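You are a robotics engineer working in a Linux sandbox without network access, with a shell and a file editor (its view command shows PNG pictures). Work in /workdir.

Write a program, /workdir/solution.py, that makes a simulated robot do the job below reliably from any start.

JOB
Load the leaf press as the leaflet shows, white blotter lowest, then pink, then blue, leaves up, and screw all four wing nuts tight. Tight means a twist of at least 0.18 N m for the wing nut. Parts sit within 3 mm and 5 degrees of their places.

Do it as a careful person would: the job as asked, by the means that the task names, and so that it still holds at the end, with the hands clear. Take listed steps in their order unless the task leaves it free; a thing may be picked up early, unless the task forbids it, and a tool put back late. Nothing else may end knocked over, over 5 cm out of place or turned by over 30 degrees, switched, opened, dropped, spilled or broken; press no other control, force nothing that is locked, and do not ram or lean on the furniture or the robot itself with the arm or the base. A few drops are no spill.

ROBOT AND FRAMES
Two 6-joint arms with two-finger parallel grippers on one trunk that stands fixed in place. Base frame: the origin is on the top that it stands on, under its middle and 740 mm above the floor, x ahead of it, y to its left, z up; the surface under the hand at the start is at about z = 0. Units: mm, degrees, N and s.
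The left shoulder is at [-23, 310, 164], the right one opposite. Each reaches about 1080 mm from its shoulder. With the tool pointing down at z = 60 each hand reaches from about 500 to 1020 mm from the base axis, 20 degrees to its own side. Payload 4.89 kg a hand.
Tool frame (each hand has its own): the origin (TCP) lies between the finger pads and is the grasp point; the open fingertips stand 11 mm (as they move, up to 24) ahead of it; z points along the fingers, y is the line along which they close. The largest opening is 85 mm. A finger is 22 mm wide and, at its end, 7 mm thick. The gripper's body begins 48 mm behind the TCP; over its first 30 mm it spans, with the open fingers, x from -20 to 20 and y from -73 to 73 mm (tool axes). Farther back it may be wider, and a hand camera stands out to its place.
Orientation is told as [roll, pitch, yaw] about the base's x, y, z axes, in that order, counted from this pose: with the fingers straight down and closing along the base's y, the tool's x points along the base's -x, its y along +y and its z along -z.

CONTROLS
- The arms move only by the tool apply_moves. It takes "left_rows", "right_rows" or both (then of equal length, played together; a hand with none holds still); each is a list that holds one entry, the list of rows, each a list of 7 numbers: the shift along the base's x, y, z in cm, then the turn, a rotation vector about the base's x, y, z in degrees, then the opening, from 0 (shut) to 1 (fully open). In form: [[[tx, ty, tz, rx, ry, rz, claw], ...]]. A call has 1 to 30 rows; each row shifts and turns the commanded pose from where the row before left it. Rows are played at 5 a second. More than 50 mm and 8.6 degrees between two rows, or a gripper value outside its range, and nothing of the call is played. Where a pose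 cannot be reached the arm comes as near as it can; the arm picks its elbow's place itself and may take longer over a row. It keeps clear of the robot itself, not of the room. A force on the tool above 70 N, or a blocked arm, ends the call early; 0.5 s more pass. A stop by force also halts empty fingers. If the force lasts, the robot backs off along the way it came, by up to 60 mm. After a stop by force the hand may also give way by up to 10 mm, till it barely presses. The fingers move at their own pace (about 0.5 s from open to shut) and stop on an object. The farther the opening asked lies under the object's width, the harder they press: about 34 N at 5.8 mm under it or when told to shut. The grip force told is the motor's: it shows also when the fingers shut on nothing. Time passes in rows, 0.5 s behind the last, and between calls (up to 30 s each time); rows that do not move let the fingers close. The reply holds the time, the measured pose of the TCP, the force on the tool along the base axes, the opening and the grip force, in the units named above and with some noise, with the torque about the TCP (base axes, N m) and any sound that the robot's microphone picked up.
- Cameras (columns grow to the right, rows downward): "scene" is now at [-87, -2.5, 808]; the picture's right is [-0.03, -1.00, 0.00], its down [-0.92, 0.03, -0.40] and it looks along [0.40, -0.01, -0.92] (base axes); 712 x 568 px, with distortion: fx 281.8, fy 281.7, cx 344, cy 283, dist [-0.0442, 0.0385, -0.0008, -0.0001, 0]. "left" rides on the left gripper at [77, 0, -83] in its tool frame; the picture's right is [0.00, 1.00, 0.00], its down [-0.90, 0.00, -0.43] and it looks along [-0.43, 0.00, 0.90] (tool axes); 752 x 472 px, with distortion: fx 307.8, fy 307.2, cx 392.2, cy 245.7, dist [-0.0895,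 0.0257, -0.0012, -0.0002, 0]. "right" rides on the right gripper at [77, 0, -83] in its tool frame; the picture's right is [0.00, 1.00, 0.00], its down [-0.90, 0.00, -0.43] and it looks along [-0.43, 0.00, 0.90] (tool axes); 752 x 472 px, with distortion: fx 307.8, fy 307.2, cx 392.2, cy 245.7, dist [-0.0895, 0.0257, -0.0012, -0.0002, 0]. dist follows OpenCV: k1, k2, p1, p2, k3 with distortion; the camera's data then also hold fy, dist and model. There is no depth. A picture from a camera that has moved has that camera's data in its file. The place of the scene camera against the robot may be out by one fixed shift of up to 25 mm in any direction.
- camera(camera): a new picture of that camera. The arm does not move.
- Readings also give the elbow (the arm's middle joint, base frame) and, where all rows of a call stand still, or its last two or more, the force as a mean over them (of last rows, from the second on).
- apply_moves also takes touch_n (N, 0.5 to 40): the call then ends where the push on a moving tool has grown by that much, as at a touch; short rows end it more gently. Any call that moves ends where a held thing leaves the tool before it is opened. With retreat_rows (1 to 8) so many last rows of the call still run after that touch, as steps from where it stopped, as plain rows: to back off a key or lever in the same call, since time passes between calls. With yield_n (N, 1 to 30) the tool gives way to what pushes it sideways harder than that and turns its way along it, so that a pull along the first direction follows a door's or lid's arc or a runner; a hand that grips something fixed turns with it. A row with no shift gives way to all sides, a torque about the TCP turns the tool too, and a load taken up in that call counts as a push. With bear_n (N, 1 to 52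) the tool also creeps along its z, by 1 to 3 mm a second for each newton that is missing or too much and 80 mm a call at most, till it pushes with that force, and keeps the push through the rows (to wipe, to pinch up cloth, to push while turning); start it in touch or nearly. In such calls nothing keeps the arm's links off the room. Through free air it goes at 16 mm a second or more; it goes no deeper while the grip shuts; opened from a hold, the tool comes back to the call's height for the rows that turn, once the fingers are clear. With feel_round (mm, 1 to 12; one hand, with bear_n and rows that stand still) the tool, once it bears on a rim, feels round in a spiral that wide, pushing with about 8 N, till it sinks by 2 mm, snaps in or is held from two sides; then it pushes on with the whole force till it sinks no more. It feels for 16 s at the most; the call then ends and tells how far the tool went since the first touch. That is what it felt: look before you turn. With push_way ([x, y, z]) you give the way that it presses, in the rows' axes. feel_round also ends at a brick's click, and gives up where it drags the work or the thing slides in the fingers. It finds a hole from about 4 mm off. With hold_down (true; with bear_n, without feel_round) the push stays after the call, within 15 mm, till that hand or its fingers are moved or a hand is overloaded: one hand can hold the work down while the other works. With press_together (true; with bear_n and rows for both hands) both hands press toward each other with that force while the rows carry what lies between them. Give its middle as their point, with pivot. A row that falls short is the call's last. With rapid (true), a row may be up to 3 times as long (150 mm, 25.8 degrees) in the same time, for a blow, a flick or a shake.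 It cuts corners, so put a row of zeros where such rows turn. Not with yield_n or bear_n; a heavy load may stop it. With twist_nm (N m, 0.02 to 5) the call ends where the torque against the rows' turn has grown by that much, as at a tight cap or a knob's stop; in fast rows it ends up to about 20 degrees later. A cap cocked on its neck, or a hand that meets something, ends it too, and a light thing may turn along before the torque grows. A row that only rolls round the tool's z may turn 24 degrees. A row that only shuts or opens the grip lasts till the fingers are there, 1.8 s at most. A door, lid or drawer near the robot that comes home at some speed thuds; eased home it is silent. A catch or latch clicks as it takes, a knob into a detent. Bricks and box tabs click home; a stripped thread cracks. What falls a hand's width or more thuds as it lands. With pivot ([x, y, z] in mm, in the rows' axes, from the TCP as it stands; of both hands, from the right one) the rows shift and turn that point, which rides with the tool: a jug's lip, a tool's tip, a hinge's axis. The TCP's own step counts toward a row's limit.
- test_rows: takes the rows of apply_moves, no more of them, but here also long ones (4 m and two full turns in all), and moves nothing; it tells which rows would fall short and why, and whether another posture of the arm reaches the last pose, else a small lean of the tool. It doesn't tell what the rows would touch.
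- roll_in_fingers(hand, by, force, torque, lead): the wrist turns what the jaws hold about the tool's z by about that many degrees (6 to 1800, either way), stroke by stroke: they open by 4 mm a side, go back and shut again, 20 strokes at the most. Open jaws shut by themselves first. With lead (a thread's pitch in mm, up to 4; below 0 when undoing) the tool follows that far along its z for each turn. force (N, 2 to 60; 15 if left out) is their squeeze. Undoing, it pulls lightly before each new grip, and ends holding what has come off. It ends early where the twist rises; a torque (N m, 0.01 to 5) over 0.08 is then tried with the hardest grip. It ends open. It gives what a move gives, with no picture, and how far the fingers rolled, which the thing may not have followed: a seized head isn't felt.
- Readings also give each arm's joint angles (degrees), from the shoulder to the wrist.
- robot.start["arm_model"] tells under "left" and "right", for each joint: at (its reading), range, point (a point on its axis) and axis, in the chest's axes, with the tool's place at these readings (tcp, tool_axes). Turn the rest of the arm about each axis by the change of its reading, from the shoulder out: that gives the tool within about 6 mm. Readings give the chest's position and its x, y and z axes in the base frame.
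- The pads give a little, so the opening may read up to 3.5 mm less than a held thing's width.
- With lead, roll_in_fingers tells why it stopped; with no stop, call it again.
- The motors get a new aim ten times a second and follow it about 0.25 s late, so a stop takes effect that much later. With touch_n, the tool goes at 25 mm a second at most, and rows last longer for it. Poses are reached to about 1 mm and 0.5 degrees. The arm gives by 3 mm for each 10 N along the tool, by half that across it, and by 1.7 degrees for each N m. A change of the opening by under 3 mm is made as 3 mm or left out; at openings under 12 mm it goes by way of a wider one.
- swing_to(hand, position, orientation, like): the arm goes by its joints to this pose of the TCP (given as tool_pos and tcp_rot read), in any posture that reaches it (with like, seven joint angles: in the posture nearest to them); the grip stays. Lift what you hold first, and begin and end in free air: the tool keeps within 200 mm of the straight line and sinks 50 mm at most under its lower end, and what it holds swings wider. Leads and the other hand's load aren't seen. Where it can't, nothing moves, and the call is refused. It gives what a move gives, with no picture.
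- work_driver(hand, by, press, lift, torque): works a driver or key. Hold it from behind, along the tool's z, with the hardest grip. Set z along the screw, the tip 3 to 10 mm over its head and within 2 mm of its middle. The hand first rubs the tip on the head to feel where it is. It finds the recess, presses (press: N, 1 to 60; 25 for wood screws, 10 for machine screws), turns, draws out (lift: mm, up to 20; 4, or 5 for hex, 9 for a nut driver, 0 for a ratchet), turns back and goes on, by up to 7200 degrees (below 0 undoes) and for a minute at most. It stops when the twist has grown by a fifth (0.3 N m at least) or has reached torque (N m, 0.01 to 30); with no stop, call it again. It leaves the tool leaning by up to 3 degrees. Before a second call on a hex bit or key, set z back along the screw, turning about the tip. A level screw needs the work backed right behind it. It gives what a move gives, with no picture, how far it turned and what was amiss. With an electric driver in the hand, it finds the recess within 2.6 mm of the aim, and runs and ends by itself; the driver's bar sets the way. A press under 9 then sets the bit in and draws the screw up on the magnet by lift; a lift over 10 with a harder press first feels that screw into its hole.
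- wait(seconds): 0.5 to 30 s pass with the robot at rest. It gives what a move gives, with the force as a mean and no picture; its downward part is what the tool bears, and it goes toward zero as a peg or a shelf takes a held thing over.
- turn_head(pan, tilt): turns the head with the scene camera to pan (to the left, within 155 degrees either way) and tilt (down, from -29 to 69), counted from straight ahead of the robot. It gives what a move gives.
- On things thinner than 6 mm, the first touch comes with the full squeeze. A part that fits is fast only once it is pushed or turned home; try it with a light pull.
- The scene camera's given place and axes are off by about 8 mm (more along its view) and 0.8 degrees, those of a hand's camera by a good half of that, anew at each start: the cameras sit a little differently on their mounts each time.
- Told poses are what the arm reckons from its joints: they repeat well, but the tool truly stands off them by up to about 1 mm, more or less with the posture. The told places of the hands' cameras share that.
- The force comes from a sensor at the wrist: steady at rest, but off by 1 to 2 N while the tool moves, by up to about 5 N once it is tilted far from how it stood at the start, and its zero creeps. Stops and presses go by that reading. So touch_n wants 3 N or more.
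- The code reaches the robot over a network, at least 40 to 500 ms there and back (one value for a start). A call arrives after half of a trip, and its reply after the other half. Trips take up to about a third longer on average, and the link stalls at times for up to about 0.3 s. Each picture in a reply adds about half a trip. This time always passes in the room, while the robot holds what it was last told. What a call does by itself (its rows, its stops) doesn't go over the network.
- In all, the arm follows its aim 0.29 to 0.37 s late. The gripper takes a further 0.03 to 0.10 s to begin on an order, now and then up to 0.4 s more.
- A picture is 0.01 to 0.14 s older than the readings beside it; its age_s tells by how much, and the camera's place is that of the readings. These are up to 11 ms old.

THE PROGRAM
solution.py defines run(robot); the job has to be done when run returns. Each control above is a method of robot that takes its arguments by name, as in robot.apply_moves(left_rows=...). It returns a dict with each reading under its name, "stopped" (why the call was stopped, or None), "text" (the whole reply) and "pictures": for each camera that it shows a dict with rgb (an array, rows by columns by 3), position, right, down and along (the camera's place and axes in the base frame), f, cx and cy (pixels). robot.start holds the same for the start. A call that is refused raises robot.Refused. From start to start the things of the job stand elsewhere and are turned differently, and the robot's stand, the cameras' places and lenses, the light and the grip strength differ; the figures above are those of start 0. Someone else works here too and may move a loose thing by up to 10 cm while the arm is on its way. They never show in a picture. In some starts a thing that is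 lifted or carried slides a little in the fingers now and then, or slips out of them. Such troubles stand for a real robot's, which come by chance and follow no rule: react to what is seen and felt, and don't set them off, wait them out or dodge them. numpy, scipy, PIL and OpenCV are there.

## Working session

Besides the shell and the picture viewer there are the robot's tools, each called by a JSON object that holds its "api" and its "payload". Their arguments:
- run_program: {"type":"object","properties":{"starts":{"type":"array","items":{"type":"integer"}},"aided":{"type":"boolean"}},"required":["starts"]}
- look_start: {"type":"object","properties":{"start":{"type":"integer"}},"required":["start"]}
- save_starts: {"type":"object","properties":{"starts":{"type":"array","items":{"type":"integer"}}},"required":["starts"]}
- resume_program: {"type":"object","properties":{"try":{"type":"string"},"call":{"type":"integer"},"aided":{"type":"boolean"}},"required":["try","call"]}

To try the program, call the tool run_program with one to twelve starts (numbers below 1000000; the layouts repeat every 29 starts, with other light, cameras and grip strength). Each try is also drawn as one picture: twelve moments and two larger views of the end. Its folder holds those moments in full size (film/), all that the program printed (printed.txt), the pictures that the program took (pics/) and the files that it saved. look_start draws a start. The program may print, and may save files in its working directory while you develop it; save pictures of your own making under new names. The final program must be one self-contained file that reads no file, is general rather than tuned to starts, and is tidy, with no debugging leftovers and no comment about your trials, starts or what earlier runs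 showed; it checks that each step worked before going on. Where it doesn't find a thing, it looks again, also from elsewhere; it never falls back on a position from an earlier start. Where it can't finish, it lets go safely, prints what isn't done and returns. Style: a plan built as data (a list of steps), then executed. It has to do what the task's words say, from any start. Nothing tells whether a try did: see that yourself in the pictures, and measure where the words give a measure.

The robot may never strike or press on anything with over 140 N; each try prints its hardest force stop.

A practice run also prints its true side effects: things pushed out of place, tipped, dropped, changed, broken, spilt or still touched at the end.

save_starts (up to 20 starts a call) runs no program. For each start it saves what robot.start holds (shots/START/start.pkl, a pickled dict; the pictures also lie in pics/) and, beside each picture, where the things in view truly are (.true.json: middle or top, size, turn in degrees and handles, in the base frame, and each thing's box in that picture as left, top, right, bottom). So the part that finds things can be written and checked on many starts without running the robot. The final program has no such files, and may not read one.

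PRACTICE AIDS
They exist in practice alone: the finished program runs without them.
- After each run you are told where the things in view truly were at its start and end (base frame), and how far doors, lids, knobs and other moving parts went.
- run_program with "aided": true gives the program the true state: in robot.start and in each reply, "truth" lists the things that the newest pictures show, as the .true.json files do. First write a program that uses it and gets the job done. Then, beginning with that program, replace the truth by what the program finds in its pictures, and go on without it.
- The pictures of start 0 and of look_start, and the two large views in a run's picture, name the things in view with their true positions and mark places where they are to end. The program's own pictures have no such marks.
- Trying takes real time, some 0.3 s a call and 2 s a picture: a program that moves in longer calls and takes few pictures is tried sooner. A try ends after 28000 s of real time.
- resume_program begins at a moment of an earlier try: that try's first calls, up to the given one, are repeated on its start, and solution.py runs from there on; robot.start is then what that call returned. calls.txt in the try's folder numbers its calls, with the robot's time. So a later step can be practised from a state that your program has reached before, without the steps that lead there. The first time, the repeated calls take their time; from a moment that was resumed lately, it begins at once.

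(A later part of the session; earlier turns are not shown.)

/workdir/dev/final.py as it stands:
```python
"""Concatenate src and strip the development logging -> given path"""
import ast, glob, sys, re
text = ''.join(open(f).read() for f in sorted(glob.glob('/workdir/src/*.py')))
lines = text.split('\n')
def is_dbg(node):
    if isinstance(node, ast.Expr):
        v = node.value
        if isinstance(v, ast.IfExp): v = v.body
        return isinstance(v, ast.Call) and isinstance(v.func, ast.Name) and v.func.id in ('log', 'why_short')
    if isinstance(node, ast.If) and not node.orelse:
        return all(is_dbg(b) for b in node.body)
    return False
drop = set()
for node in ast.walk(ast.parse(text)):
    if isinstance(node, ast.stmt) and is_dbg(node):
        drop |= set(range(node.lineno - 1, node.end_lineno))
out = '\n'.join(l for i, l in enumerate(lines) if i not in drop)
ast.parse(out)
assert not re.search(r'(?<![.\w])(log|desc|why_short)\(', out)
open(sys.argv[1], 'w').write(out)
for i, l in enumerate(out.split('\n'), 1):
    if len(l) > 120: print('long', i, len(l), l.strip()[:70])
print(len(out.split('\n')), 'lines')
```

```bash
cd /workdir; nproc; free -g; ls -ld --time-style=full-iso runs/06* runs/07* | awk '{print $7,$9}'
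```

```text
2
               total        used        free      shared  buff/cache   available
Mem:               3           0           3           0           0           3
Swap:              0           0           0
11:16:21.450501529 runs/060_start1
11:19:59.902491719 runs/060_start17
11:29:56.518464925 runs/061_start17
12:11:48.754352104 runs/062_start49
12:02:02.014378453 runs/062_start54
12:49:34.866250335 runs/063_start38
13:02:37.450215190 runs/063_start51
13:44:25.538102555 runs/064_start36
13:45:50.734098729 runs/064_start56
13:52:42.886080219 runs/065_start11
13:53:33.098077964 runs/065_start56
14:02:09.450054775 runs/066_start56
14:02:58.862052556 runs/066_start8
14:03:57.138049939 runs/067_start28
14:04:45.466047769 runs/068_start28
14:36:20.421962669 runs/069_start63
14:42:15.121946739 runs/069_start70
15:09:43.157872728 runs/070_start43
15:13:05.941863621 runs/070_start48
15:39:03.557793670 runs/071_start32
15:39:58.321791211 runs/071_start35
16:10:24.061709219 runs/072_start52
16:09:56.501710457 runs/072_start53
17:03:36.285565860 runs/073_start47
16:36:00.261640230 runs/073_start50
17:29:45.549495386 runs/074_start47
17:31:35.165490463 runs/075_start47
18:06:58.289395116 runs/076_start44
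18:03:08.393405440 runs/076_start45
18:37:07.357313873 runs/078_start44
18:40:09.401305698 runs/079_start44
```

```bash
cd /workdir && sed -n 1,560p /tmp/final.py
```

```text
"""Load the leaf press as the leaflet shows and screw its four wing nuts tight.

The job is the list PLAN at the end of this file.  Above it stand, in this order: geometry, the
arms' kinematics and clearance, motion, vision, and the skills that the plan's steps use.
Lengths are in mm and angles in degrees; a pose is a 4 x 4 matrix in the robot's base frame.
"""
import copy
import itertools
from collections import Counter
from contextlib import contextmanager, suppress
from dataclasses import dataclass, field, replace

import cv2
import numpy as np
from scipy import ndimage
from scipy.spatial.transform import Rotation


class Trouble(Exception):
    """Something did not work; the step may be tried again."""


# ---------------------------------------------------------------------------------- geometry

X, Y, Z = np.eye(3)
FINGERS_DOWN = np.diag([-1.0, 1.0, -1.0, 1.0])


def shift(x=0.0, y=0.0, z=0.0):
    pose = np.eye(4)
    pose[:3, 3] = x, y, z
    return pose


def turn(vector):
    """The pose that turns by a rotation vector."""
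    pose = np.eye(4)
    pose[:3, :3] = Rotation.from_rotvec(vector, degrees=True).as_matrix()
    return pose


def nudge(step):
    """The pose of a shift (three numbers) and a rotation vector (three more)."""
    return shift(*step[:3]) @ turn(step[3:6])


def flat(x, y, z, yaw):
    return shift(x, y, z) @ turn(Z * yaw)


def pointing(yaw, lean=0.0):
    """Tool axes that lean about the closing line; a lean over 0 has the camera on the upper side."""
    return turn(Z * yaw) @ turn(Y * lean) @ FINGERS_DOWN


def inverse(pose):
    return np.linalg.inv(pose)


def apply(pose, points):
    return np.asarray(points, float) @ pose[:3, :3].T + pose[:3, 3]


def between(start, end):
    """The shift and the rotation vector, in base axes, that lead from one pose to another."""
    spin = Rotation.from_matrix(end[:3, :3] @ start[:3, :3].T).as_rotvec(degrees=True)
    return end[:3, 3] - start[:3, 3], spin


def gap(start, end):
    """Distance and angle between two poses."""
    return tuple(np.linalg.norm(part) for part in between(start, end))


def yaw_of(pose):
    return np.degrees(np.arctan2(pose[1, 0], pose[0, 0]))


def tilt_of(pose):
    return np.degrees(np.arccos(np.clip(pose[2, 2], -1, 1)))


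def wrap(angle, period=360.0):
    return (angle + period / 2) % period - period / 2


def nearest_half_turn(pose, like):
    return min((pose @ turn(Z * half) for half in (0, 180)), key=lambda turned: gap(turned, like)[1])


def unit(vectors):
    return vectors / np.maximum(np.linalg.norm(vectors, axis=-1, keepdims=True), 1e-9)


def segment_distance(points, starts, ends):
    """Distances from points (..., n, 3) to segments (..., m, 3), as (..., n, m)."""
    along = (ends - starts)[..., None, :, :]
    offset = points[..., :, None, :] - starts[..., None, :, :]
    share = (offset * along).sum(-1) / np.maximum((along * along).sum(-1), 1e-9)
    return np.linalg.norm(offset - np.clip(share, 0, 1)[..., None] * along, axis=-1)


def box_distance(points, boxes):
    """Signed distance from points (..., 3) to the nearest of the boxes (middle pose, size)."""
    nearest = np.full(points.shape[:-1], 1e3)
    for middle, size in boxes:
        out = np.abs((points - middle[:3, 3]) @ middle[:3, :3]) - np.asarray(size) / 2
        nearest = np.minimum(nearest, np.linalg.norm(np.maximum(out, 0), axis=-1) + np.minimum(out.max(-1), 0))
    return nearest


# ------------------------------------------------------------------- kinematics and clearance

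FULL_OPENING = 85.0
FINGER_WIDTH, FINGER_THICKNESS = 22.0, 7.5
CAMERA_BODY = (83.0, 0.0, -98.0)
GUARD, SAFE_GUARD = 10.0, 42.0      # the robot keeps a gap between its own links that lies between these
TRAVEL_FLOOR = 78.0     # nothing on the table stands this high
MAST = [((0, 0, 0), (0, 0, 25), 45 + 12), ((60, 8, 94), (-70, 8, 94), 16), ((60, -8, 94), (-70, -8, 94), 16),
        ((0, 0, 30), (0, 0, 90), 32), ((0, 0, 100), (-100, 0, 810), 18)]
LEAFLET_FOOT, LEAFLET_SLOPE, LEAFLET_TOP, BACK_WALL = 535.0, 0.45, 280.0, 715.0


def tip_reach(opening):
    """How far the fingertips stand ahead of the TCP; they swing on links of 57.5 mm."""
    return np.sqrt(57.5 ** 2 - (opening / 2 - 5.5) ** 2) - 33.0


def fingertips(opening):
    """Tool-frame points on the ends of the fingers."""
    return np.array([(x, sign * (opening / 2 + y), tip_reach(opening)) for sign in (-1, 1)
                     for x in np.linspace(-0.5, 0.5, 4) * FINGER_WIDTH for y in (0, FINGER_THICKNESS)])


def hand_balls(opening):
    """Balls (tool-frame middle, radius) that cover the gripper and its camera."""
    tip, side = tip_reach(opening), opening / 2
    balls = [((0, 0, z), 39) for z in (-200, -170, -140, -112)]
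    balls += [((0, y, -68), 21) for y in (-52, -26, 0, 26, 52)]
    balls += [(CAMERA_BODY, 21), ((55, 0, -108), 12), ((-44, 0, -96), 19), ((-44, 0, -116), 19)]
    for sign, x in itertools.product((-1, 1), (-1, 1)):
        balls += [((7.2 * x, sign * (side + 3.8), tip - back), 3.8) for back in (3.8, 10, 17)]
        balls += [((4 * x, sign * (side + 7), tip - 9), 3.8)]
        balls += [((5 * x, sign * (side + 7), tip - back), 7) for back in (19, 30, 41)]
        balls += [((7 * x, sign * (side + 18), tip - 54), 13)]
    return np.array([middle for middle, _ in balls], float), np.array([radius for _, radius in balls], float)


class Arm:
    """One arm: its latest readings, its kinematics and the shape of its links.

    Joint vectors hold the six joints that move: pan, shoulder, elbow and three at the wrist.
    """
    MOVING = [0, 1, 3, 4, 5, 6]

    def __init__(self, name, start):
        model = start["arm_model"][name]
        point, axis = np.array(model["point"], float), np.array(model["axis"], float)
        self.name = name
        self.side = np.sign(axis[0, 2])
        self.root = point[0] + start["chest position"]
        self.limits = np.array(model["range"], float)[self.MOVING]
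        across = self.side * axis[1]
        self.shoulder_out = (point[1] - point[0]) @ across
        self.wrist_out = (point[5] - point[0]) @ across
        self.upper, self.fore = (np.linalg.norm(np.cross(point[j] - point[i], across)) for i, j in ((1, 3), (3, 4)))
        self.knuckle = abs((point[6] - point[5]) @ axis[5])
        self.hand = abs((model["tcp"] - point[5]) @ axis[6])
        self.eye = np.eye(4)        # the camera's true pose in its told one
        self.grey = None            # the table's tint in this camera
        self.calibrated = False
        self.read(start)
        self.asked = self.opening
        self.held = None
        self.parking = None

    def read(self, reply):
        def told(key):
            return np.array(reply[f"{self.name}_{key}"], float)
        self.pose = shift(*told("tool_pos")) @ FINGERS_DOWN
        self.pose[:3, :3] = Rotation.from_euler("xyz", told("tcp_rot"), degrees=True).as_matrix() @ self.pose[:3, :3]
        self.joints = told("joint angles")[self.MOVING]
        self.force = told("wrist_force")
        self.opening, self.squeeze = float(told("grip_width")), float(told("grip_force"))

    def load(self):
        """Tool-frame points of what the hand holds."""
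        return None if self.held is None else self.held.outline()

    def has_lost(self):
        """Whether the fingers no longer press, or have closed farther than what they held would let them."""
        return self.held is not None and (self.squeeze < 1.5 or self.opening < self.held.width - 2.5)

    def chain(self, joints):
        """Tool poses and link capsules (start, end, radius) for joint vectors (n, 6)."""
        pan, lift, elbow, pitch, swing, roll = np.radians(np.atleast_2d(joints)).T[..., None]
        ahead = np.cos(self.side * pan) * X + np.sin(self.side * pan) * Y
        out = self.side * np.cross(Z, ahead)

        def ray(angle):
            return np.sin(angle) * ahead + np.cos(angle) * Z
        root = self.root + 0 * ahead
        bend = root + self.upper * ray(lift)
        wrist = bend + self.fore * ray(lift + elbow)
        knuckle = ray(lift + elbow - pitch + np.pi / 2)
        neck = wrist + self.wrist_out * out + self.knuckle * knuckle
        z = np.cos(swing) * out + np.sin(swing) * ray(lift + elbow - pitch + np.pi)
        x = -np.cos(roll) * knuckle - np.sin(self.side * roll) * np.cross(z, knuckle)
        poses = np.tile(np.eye(4), (len(z), 1, 1))
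        poses[:, :3] = np.stack([x, np.cross(z, x), z, neck + self.hand * z], -1)
        shoulder = root + self.shoulder_out * out
        links = [(root * (1, 1, 0), root * (1, 1, 0) + 30 * Z, 75), (root - 100 * Z, root + 20 * Z, 60),
                 (root + 38 * out, root + 158 * out, 60), (shoulder, shoulder + 400 * ray(lift), 50),
                 (bend + 27 * out, bend + 147 * out, 55), (bend + 7 * out, wrist + 7 * out, 38),
                 (wrist - 13 * out, wrist + 127 * out, 48), (neck - 110 * knuckle, neck + 10 * knuckle, 46),
                 (neck - 20 * z, neck + 130 * z, 40)]
        return poses, links

    def solve(self, pose):
        """The joints that give a tool pose, in the elbow-up posture, or None."""
        x, z = pose[:3, 0], pose[:3, 2]
        neck = pose[:3, 3] - self.hand * z - self.root
        radius = np.hypot(neck[0], neck[1])
        if radius < self.wrist_out + 10:
            return None
        bearing = np.arctan2(neck[1], neck[0]) - self.side * np.arcsin(self.wrist_out / radius)
        ahead = np.array([np.cos(bearing), np.sin(bearing), 0])
        swing = np.arccos(np.clip(self.side * (z[1] * ahead[0] - z[0] * ahead[1]), -1, 1))
        slope = np.arctan2(-z[2], z @ ahead)
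        knuckle = np.sin(slope) * ahead + np.cos(slope) * Z
        wrist = neck - self.knuckle * knuckle
        joints = self.fold(self.side * bearing, wrist @ ahead, wrist[2], slope, swing,
                           self.side * np.arctan2(np.cross(x, knuckle) @ z, -x @ knuckle))
        joints[0] = wrap(joints[0])
        inside = np.all((joints > self.limits[:, 0] + 2) & (joints < self.limits[:, 1] - 2))
        return joints if inside and joints[2] > 10 and 12 < joints[4] < 168 else None

    def fold(self, pan, reach, height, slope, swing, roll):
        """Joints from the wrist's place in the arm's plane and the hand's angles (in radians)."""
        cosine = np.clip((reach ** 2 + height ** 2 - self.upper ** 2 - self.fore ** 2)
                         / (2 * self.upper * self.fore), -1, 1)
        elbow = np.arccos(cosine)
        lift = np.arctan2(reach, height) - np.arctan2(self.fore * np.sin(elbow), self.upper + self.fore * cosine)
        return np.degrees(np.stack([pan, lift, elbow, lift + elbow + np.pi / 2 - slope, swing, roll], -1))

    def to_course(self, joints):
        """Coordinates in which a straight line is a level arc round the arm's foot."""
        pan, lift, elbow, pitch, swing, roll = np.radians(joints)
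        slope = lift + elbow - pitch + np.pi / 2
        reach = self.upper * np.sin(lift) + self.fore * np.sin(lift + elbow)
        return np.array([pan, reach, self.chain(joints)[0][0, 2, 3], slope, swing, roll])

    def from_course(self, course):
        pan, reach, height, slope, swing, roll = np.transpose(course)
        height = height - self.root[2] + self.hand * np.sin(swing) * np.sin(slope) - self.knuckle * np.cos(slope)
        return self.fold(pan, reach, height, slope, swing, roll)

    def balls(self, joints, opening):
        """Balls that cover all that moves: middles (n, m, 3), radii, and the link of each."""
        poses, links = self.chain(joints)
        middles, radii, owners = [], [], []
        for index, count in ((2, 3), (3, 8), (4, 3), (5, 9), (6, 4), (7, 4), (8, 2)):
            start, end, radius = links[index]
            for share in np.linspace(0, 1 if index < 8 else 0.3, count):
                middles.append(start + share * (end - start))
                radii.append(radius)
                owners.append(index)
        points, sizes = hand_balls(opening)
        hand = np.einsum("nij,mj->nmi", poses[:, :3, :3], points) + poses[:, None, :3, 3]
        return (np.concatenate([np.stack(middles, 1), hand], 1), np.concatenate([radii, sizes]),
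                np.array(owners + [9] * len(sizes)), poses, links)

    def capsules(self, joints):
        """The whole arm at one joint vector as an obstacle: starts, ends, radii."""
        poses, links = self.chain(joints)
        parts = [(start[0], end[0], radius) for start, end, radius in links]
        parts += [(*apply(poses[0], ends), radius) for ends, radius in (
            ([(0, -55, -68), (0, 55, -68)], 22), ([(0, -50, -60), (0, -47, 5)], 14),
            ([(0, 50, -60), (0, 47, 5)], 14), ([(-45, 0, -105), CAMERA_BODY], 21))]
        return [np.array(column, float) for column in zip(*parts)]

    def clearance(self, joints, opening, other, boxes=(), load=None, guard=GUARD):
        """Free room, at each joint vector, towards the robot itself and towards the room.

        other: the other arm's capsules, if it counts.  load: tool-frame points of what the hand holds.
        """
        middles, radii, owners, poses, links = self.balls(joints, opening)
        if load is not None:
            carried = np.einsum("nij,mj->nmi", poses[:, :3, :3], load) + poses[:, None, :3, 3]
            middles = np.concatenate([middles, carried], 1)
            radii = np.concatenate([radii, np.zeros(len(load))])
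            owners = np.concatenate([owners, np.full(len(load), 9)])
        coarse = (radii > 3.9) | (radii == 0)
        outer = coarse & (owners >= 6)

        def room_to(chosen, starts, ends, sizes):
            return (segment_distance(middles[:, chosen], starts, ends) - sizes - radii[chosen, None]).min((1, 2))
        starts, ends = (np.stack([link[i] for link in links[:4]], 1) for i in (0, 1))
        own = np.minimum.reduce([
            room_to(outer, starts, ends, np.array([link[2] for link in links[:4]])) - guard,
            room_to(coarse, *other) - guard if other else np.full(len(poses), 1e3),
            room_to(coarse, *(np.array(column, float) for column in zip(*MAST))) - max(5, guard - 20)])
        behind = (LEAFLET_FOOT + LEAFLET_SLOPE * middles[..., 2] - middles[..., 0]) / np.hypot(1, LEAFLET_SLOPE)
        before = np.minimum(np.maximum(behind, middles[..., 2] - LEAFLET_TOP), BACK_WALL - middles[..., 0])
        own = np.minimum(own, (before - radii).min(1))
        low = owners >= 5
        free = np.minimum(middles[:, low, 2], box_distance(middles[:, low], boxes)) - radii[low]
        return own, free, radii[low]


# ------------------------------------------------------------------------------------ motion

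ROW_SHIFT, ROW_TURN, ROW_ROLL, CALL_ROWS = 42.0, 8.0, 22.0, 30
PARK_PANS = (100, 135, 165, 70)


class OutOfReach(Trouble):
    """The arm cannot get to a pose."""


def straight(start, end, step=ROW_SHIFT, angle=ROW_TURN):
    """Poses from one pose (left out) to another."""
    move, spin = between(start, end)
    count = int(max(1, np.ceil(np.linalg.norm(move) / step), np.ceil(np.linalg.norm(spin) / angle)))
    poses = []
    for share in np.arange(1, count + 1) / count:
        pose = turn(spin * share) @ start
        pose[:3, 3] = start[:3, 3] + move * share
        poses.append(pose)
    return poses


def thinned(start, poses, step=ROW_SHIFT, angle=ROW_TURN):
    """The fewest of these closely spaced poses that keep each row within its limits."""
    kept = [start]
    for pose, following in zip(poses, poses[1:]):
        distance, degrees = gap(kept[-1], following)
        if distance > step or degrees > angle:
            kept.append(pose)
    return kept[1:] + list(poses[-1:])


def rolled(start, angle, step=ROW_ROLL):
    """Poses that roll the tool about its own axis; with the fingers down, an angle over 0 is clockwise."""
    return [start @ turn(Z * part) for part in np.linspace(0, angle, int(np.ceil(abs(angle) / step)) + 1)[1:]]


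def rows_of(start, poses, opening):
    claw = float(np.clip(opening / FULL_OPENING, 0, 1))
    steps = [between(a, b) for a, b in zip([start] + poses, poses)]
    return [[*map(float, move / 10), *map(float, spin), claw] for move, spin in steps]


class Rig:
    """The robot: moves its arms along clear ways and takes its pictures."""

    def __init__(self, robot):
        self.robot = robot
        self.arms = [Arm(name, robot.start) for name in ("left", "right")]
        self.feet = np.array([(0, 0, 0), *(arm.root * (1, 1, 0) for arm in self.arms)])     # the mast's and the arms'

    def other(self, arm):
        return self.arms[arm is self.arms[0]]

    def note(self, reply):
        for arm in self.arms:
            arm.read(reply)
        return reply["stopped"]

    def play(self, arm, poses, opening=None, rest=0, **options):
        """Play poses as rows, then rest for some; tells why the robot stopped early, or None."""
        arm.asked = arm.asked if opening is None else opening
        poses = list(poses) or [arm.pose]
        rows = rows_of(arm.pose, poses + poses[-1:] * rest, arm.asked)
        for first in range(0, len(rows), CALL_ROWS):
            stopped = self.note(self.robot.apply_moves(
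                **{arm.name + "_rows": [rows[first:first + CALL_ROWS]]}, **options))
            if arm.has_lost():
                raise Trouble(f"the {arm.held.kind.name} slipped out of the {arm.name} hand")
            if stopped:
                return stopped
        return None

    def follow(self, arm, poses, opening=None, rest=1, **options):
        """Play poses that should meet nothing."""
        stopped = self.play(arm, poses, opening, rest, **options)
        if not stopped and poses and 3 < gap(arm.pose, poses[-1])[0] < 12:    # it was still pressing at first
            stopped = self.play(arm, straight(arm.pose, poses[-1]), rest=1)
        if stopped:
            raise Trouble(f"the {arm.name} hand was {stopped}")
        distance, degrees = gap(arm.pose, poses[-1]) if poses else (0, 0)
        if distance > 3 or degrees > 2:
            raise OutOfReach(f"the {arm.name} hand fell short")

    # -- finding ways

    def upward(self, pose):
        """The shift by which a hand gains a mm in height.  If it points at a foot nearby, it backs away as it rises."""
        feet = self.feet - pose[:3, 3] * (1, 1, 0)
        cramped = np.any((np.linalg.norm(feet, axis=1) < 190) & (feet @ pose[:3, 2] > 0))
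        return np.append(pose[:2, 2] / min(pose[2, 2], -0.6) * cramped, 1)

    def raised(self, pose, height):
        return shift(*self.upward(pose) * height) @ pose

    def lifted(self, pose, opening, load=None):
        """The pose above from which the hand can travel over everything on the table."""
        points, radii = hand_balls(opening)
        lowest = (apply(pose, points)[:, 2] - radii).min()
        if load is not None:
            lowest = min(lowest, apply(pose, load)[:, 2].min())
        return self.raised(pose, max(0.0, TRAVEL_FLOOR + 4 - lowest))

    def routes(self, arm, start, end, opening):
        """Lists of closely spaced poses from one joint vector to another, clear of robot and room."""
        other, load = self.other(arm).capsules(self.other(arm).joints), arm.load()

        def room(joints):
            own, free, _ = arm.clearance(joints, opening, other, load=load)
            return own, free.min(1) - TRAVEL_FLOOR
        own, free = room(np.array([start, end]))
        needed = np.minimum(own - 1, 27), np.minimum(free - 1, 0)
        first, last = arm.to_course(start), arm.to_course(end)
        scale = np.array([700, 1, 1, 320, 320, 300])

        def attempt(corners):
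            line = np.concatenate([np.linspace(a, b, int(np.linalg.norm((b - a) * scale) / 8) + 2)[1:]
                                   for a, b in zip(corners, corners[1:])])
            joints = arm.from_course(line)
            if np.any(joints < arm.limits[:, 0] + 1) or np.any(joints > arm.limits[:, 1] - 1) or joints[:, 2].min() < 8:
                return None
            spaced = np.arange(0, len(joints), 2)
            for have, (at_start, at_end) in zip(room(joints[spaced]), needed):
                if np.any(have < min(at_start, at_end)):
                    return None
            return list(arm.chain(joints)[0])

        def detours():
            yield []
            for more, rise in sorted(itertools.product((0, 60, -60, 130, -130, 220), (0, 60, 140, 260)),
                                     key=lambda pair: abs(pair[0]) + pair[1]):
                reach = min(first[1], last[1]) + more
                yield [np.array([c[0], reach, c[2] + rise, *c[3:]]) for c in (first, last)]
            chance = np.random.default_rng(0)
            for attempt_number in range(150):
                shares = np.sort(chance.uniform(0, 1, 1 + attempt_number % 2))
                yield [first + share * (last - first) + chance.normal(0, 1, 6) * (0.25, 110, 0, 0.3, 0.3, 0.6)
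                       + (0, 30, chance.uniform(0, 280), 0, 0, 0) for share in shares]
        return filter(None, (attempt([first, *vias, last]) for vias in detours()))

    def agrees(self, arm, poses):
        """Ask the robot whether it can take a hand through these poses."""
        rows = rows_of(arm.pose, poses[::-len(poses) // CALL_ROWS][::-1], arm.asked)
        return "fall short" not in self.robot.test_rows(**{arm.name + "_rows": [rows]})["text"]

    def way(self, arm, pose, opening):
        """Poses that take a hand up, over and down again to a pose."""
        opening = max(opening, arm.opening)
        above = [self.lifted(place, opening, arm.load()) for place in (arm.pose, pose)]
        start, end = map(arm.solve, above)
        goal = arm.solve(pose)
        if goal is None or arm.clearance(goal, opening, None)[1].min() < 0:
            end = None
        if start is None or gap(arm.pose, above[0])[0] < 1:
            start, above[0] = arm.joints, arm.pose
        for over in itertools.islice([] if end is None else self.routes(arm, start, end, opening), 4):
            poses = [arm.pose]
            for leg in (straight(arm.pose, above[0], 10), over, straight(above[1], pose, 10)):
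                if any(gap(poses[-1], step)[0] > 0.5 or gap(poses[-1], step)[1] > 0.3 for step in leg):
                    poses += thinned(poses[-1], leg) + leg[-1:]
            if self.agrees(arm, poses):
                return poses[1:-1]
        raise OutOfReach(f"there is no clear way for the {arm.name} hand")

    def travel(self, arm, pose, opening=None, rest=2):
        """Take the hand to a pose by way of the travelling height, with the other arm out of the way."""
        opening = arm.asked if opening is None else opening
        self.make_room(arm, [pose], opening)
        self.cross(arm, pose, opening, rest)

    def lift(self, arm):
        """Raise the hand to the travelling height."""
        above = self.lifted(arm.pose, arm.opening, arm.load())
        if gap(arm.pose, above)[0] > 8:
            self.follow(arm, straight(arm.pose, above, 25), rest=0)

    def disengage(self, arm):
        """Raise the hand, and where the robot itself leaves it little room there, move it to where there is more."""
        with suppress(OutOfReach):
            self.lift(arm)
        other, above = self.other(arm), self.lifted(arm.pose, arm.opening, arm.load())
        ranked = []
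        for aside in [np.zeros(3), *circle(20, 0, 8), *circle(50, 0, 8), *circle(90, 20, 8)]:
            if (joints := arm.solve(shift(*aside) @ above)) is not None:
                room = arm.clearance(joints, arm.opening, other.capsules(other.joints), load=arm.load())[0][0]
                ranked.append((np.linalg.norm(aside) / 5 - min(room, 15), shift(*aside) @ above))
        for _, pose in sorted(ranked, key=lambda entry: entry[0]):
            if gap(arm.pose, pose)[0] < 9:
                return
            if self.agrees(arm, straight(arm.pose, pose, 10)):
                arm.parking = None
                return self.follow(arm, straight(arm.pose, pose, 10), touch_n=8)

    def cross(self, arm, pose, opening, rest):
        if abs(opening - arm.asked) > 2:
            self.lift(arm)
        self.follow(arm, self.way(arm, pose, opening), opening, rest)

    def settle(self, arm, pose):
        """Mend what is left of a move.  The arm goes in steps of 1 mm and half a degree, so by whole steps."""
        for _ in range(3):
            move, spin = (size * np.rint(left / size) * (np.abs(left) > 0.62 * size)
                          for left, size in zip(between(arm.pose, pose), (1.0, 0.5)))
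            if not move.any() and not spin.any():
                break
            goal = turn(spin) @ arm.pose
            goal[:3, 3] = arm.pose[:3, 3] + move
            self.follow(arm, straight(arm.pose, goal, 10, 4))

    def trim(self, arm, pose, point):
        """Lean the hand a little, so that a point of the tool's frame lies right over its place in that pose."""
        now = apply(arm.pose, point)
        lever, miss = now - arm.pose[:3, 3], (apply(pose, point) - now) * (1, 1, 0)
        spin = np.clip(np.rint(2 * np.degrees(np.cross(lever, miss)) / (lever @ lever)) / 2, -1, 1) * (1, 1, 0)
        if spin.any():
            goal = turn(spin) @ arm.pose
            goal[:3, 3] = arm.pose[:3, 3]
            self.follow(arm, [goal])

    # -- keeping the idle arm out of the way

    @staticmethod
    def parked(arm, pan):
        return arm.from_course([np.radians(-pan), 300.0, 300.0, np.pi / 2, np.pi / 2, 0.0])

    def best_parking(self, arm, joints, opening, guard=GUARD):
        """The other arm's parking angle that leaves room for these joints, and that room."""
        other = self.other(arm)
        pans = sorted(PARK_PANS, key=lambda pan: pan != other.parking)
        if np.linalg.norm(arm.chain(joints)[0][:, :2, 3] - other.root[:2], axis=1).min() > 520:
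            pans = pans[:1]
        rooms = [arm.clearance(joints, opening, other.capsules(self.parked(other, pan)), guard=guard)[0].min()
                 for pan in pans]
        return next((pan, room) for pan, room in zip(pans, rooms) if room >= min(max(rooms), 50 - guard) - 3)

    def make_room(self, arm, poses, opening):
        """Park the other arm so that a hand can be lowered to each of these poses."""
        joints = [arm.solve(place) for pose in poses for place in (pose, self.lifted(pose, opening))]
        if any(q is None for q in joints):
            raise OutOfReach(f"out of the {arm.name} hand's reach")
        self.park(self.other(arm), self.best_parking(arm, np.array(joints), opening)[0])
        arm.parking = None

    def park(self, arm, pan=PARK_PANS[0]):
        if arm.parking != pan:
            joints = self.parked(arm, pan)
            joints[5] = np.clip(arm.joints[5], -60, 60)
            self.cross(arm, arm.chain(joints)[0][0], arm.asked, 0)
            arm.parking = pan
```

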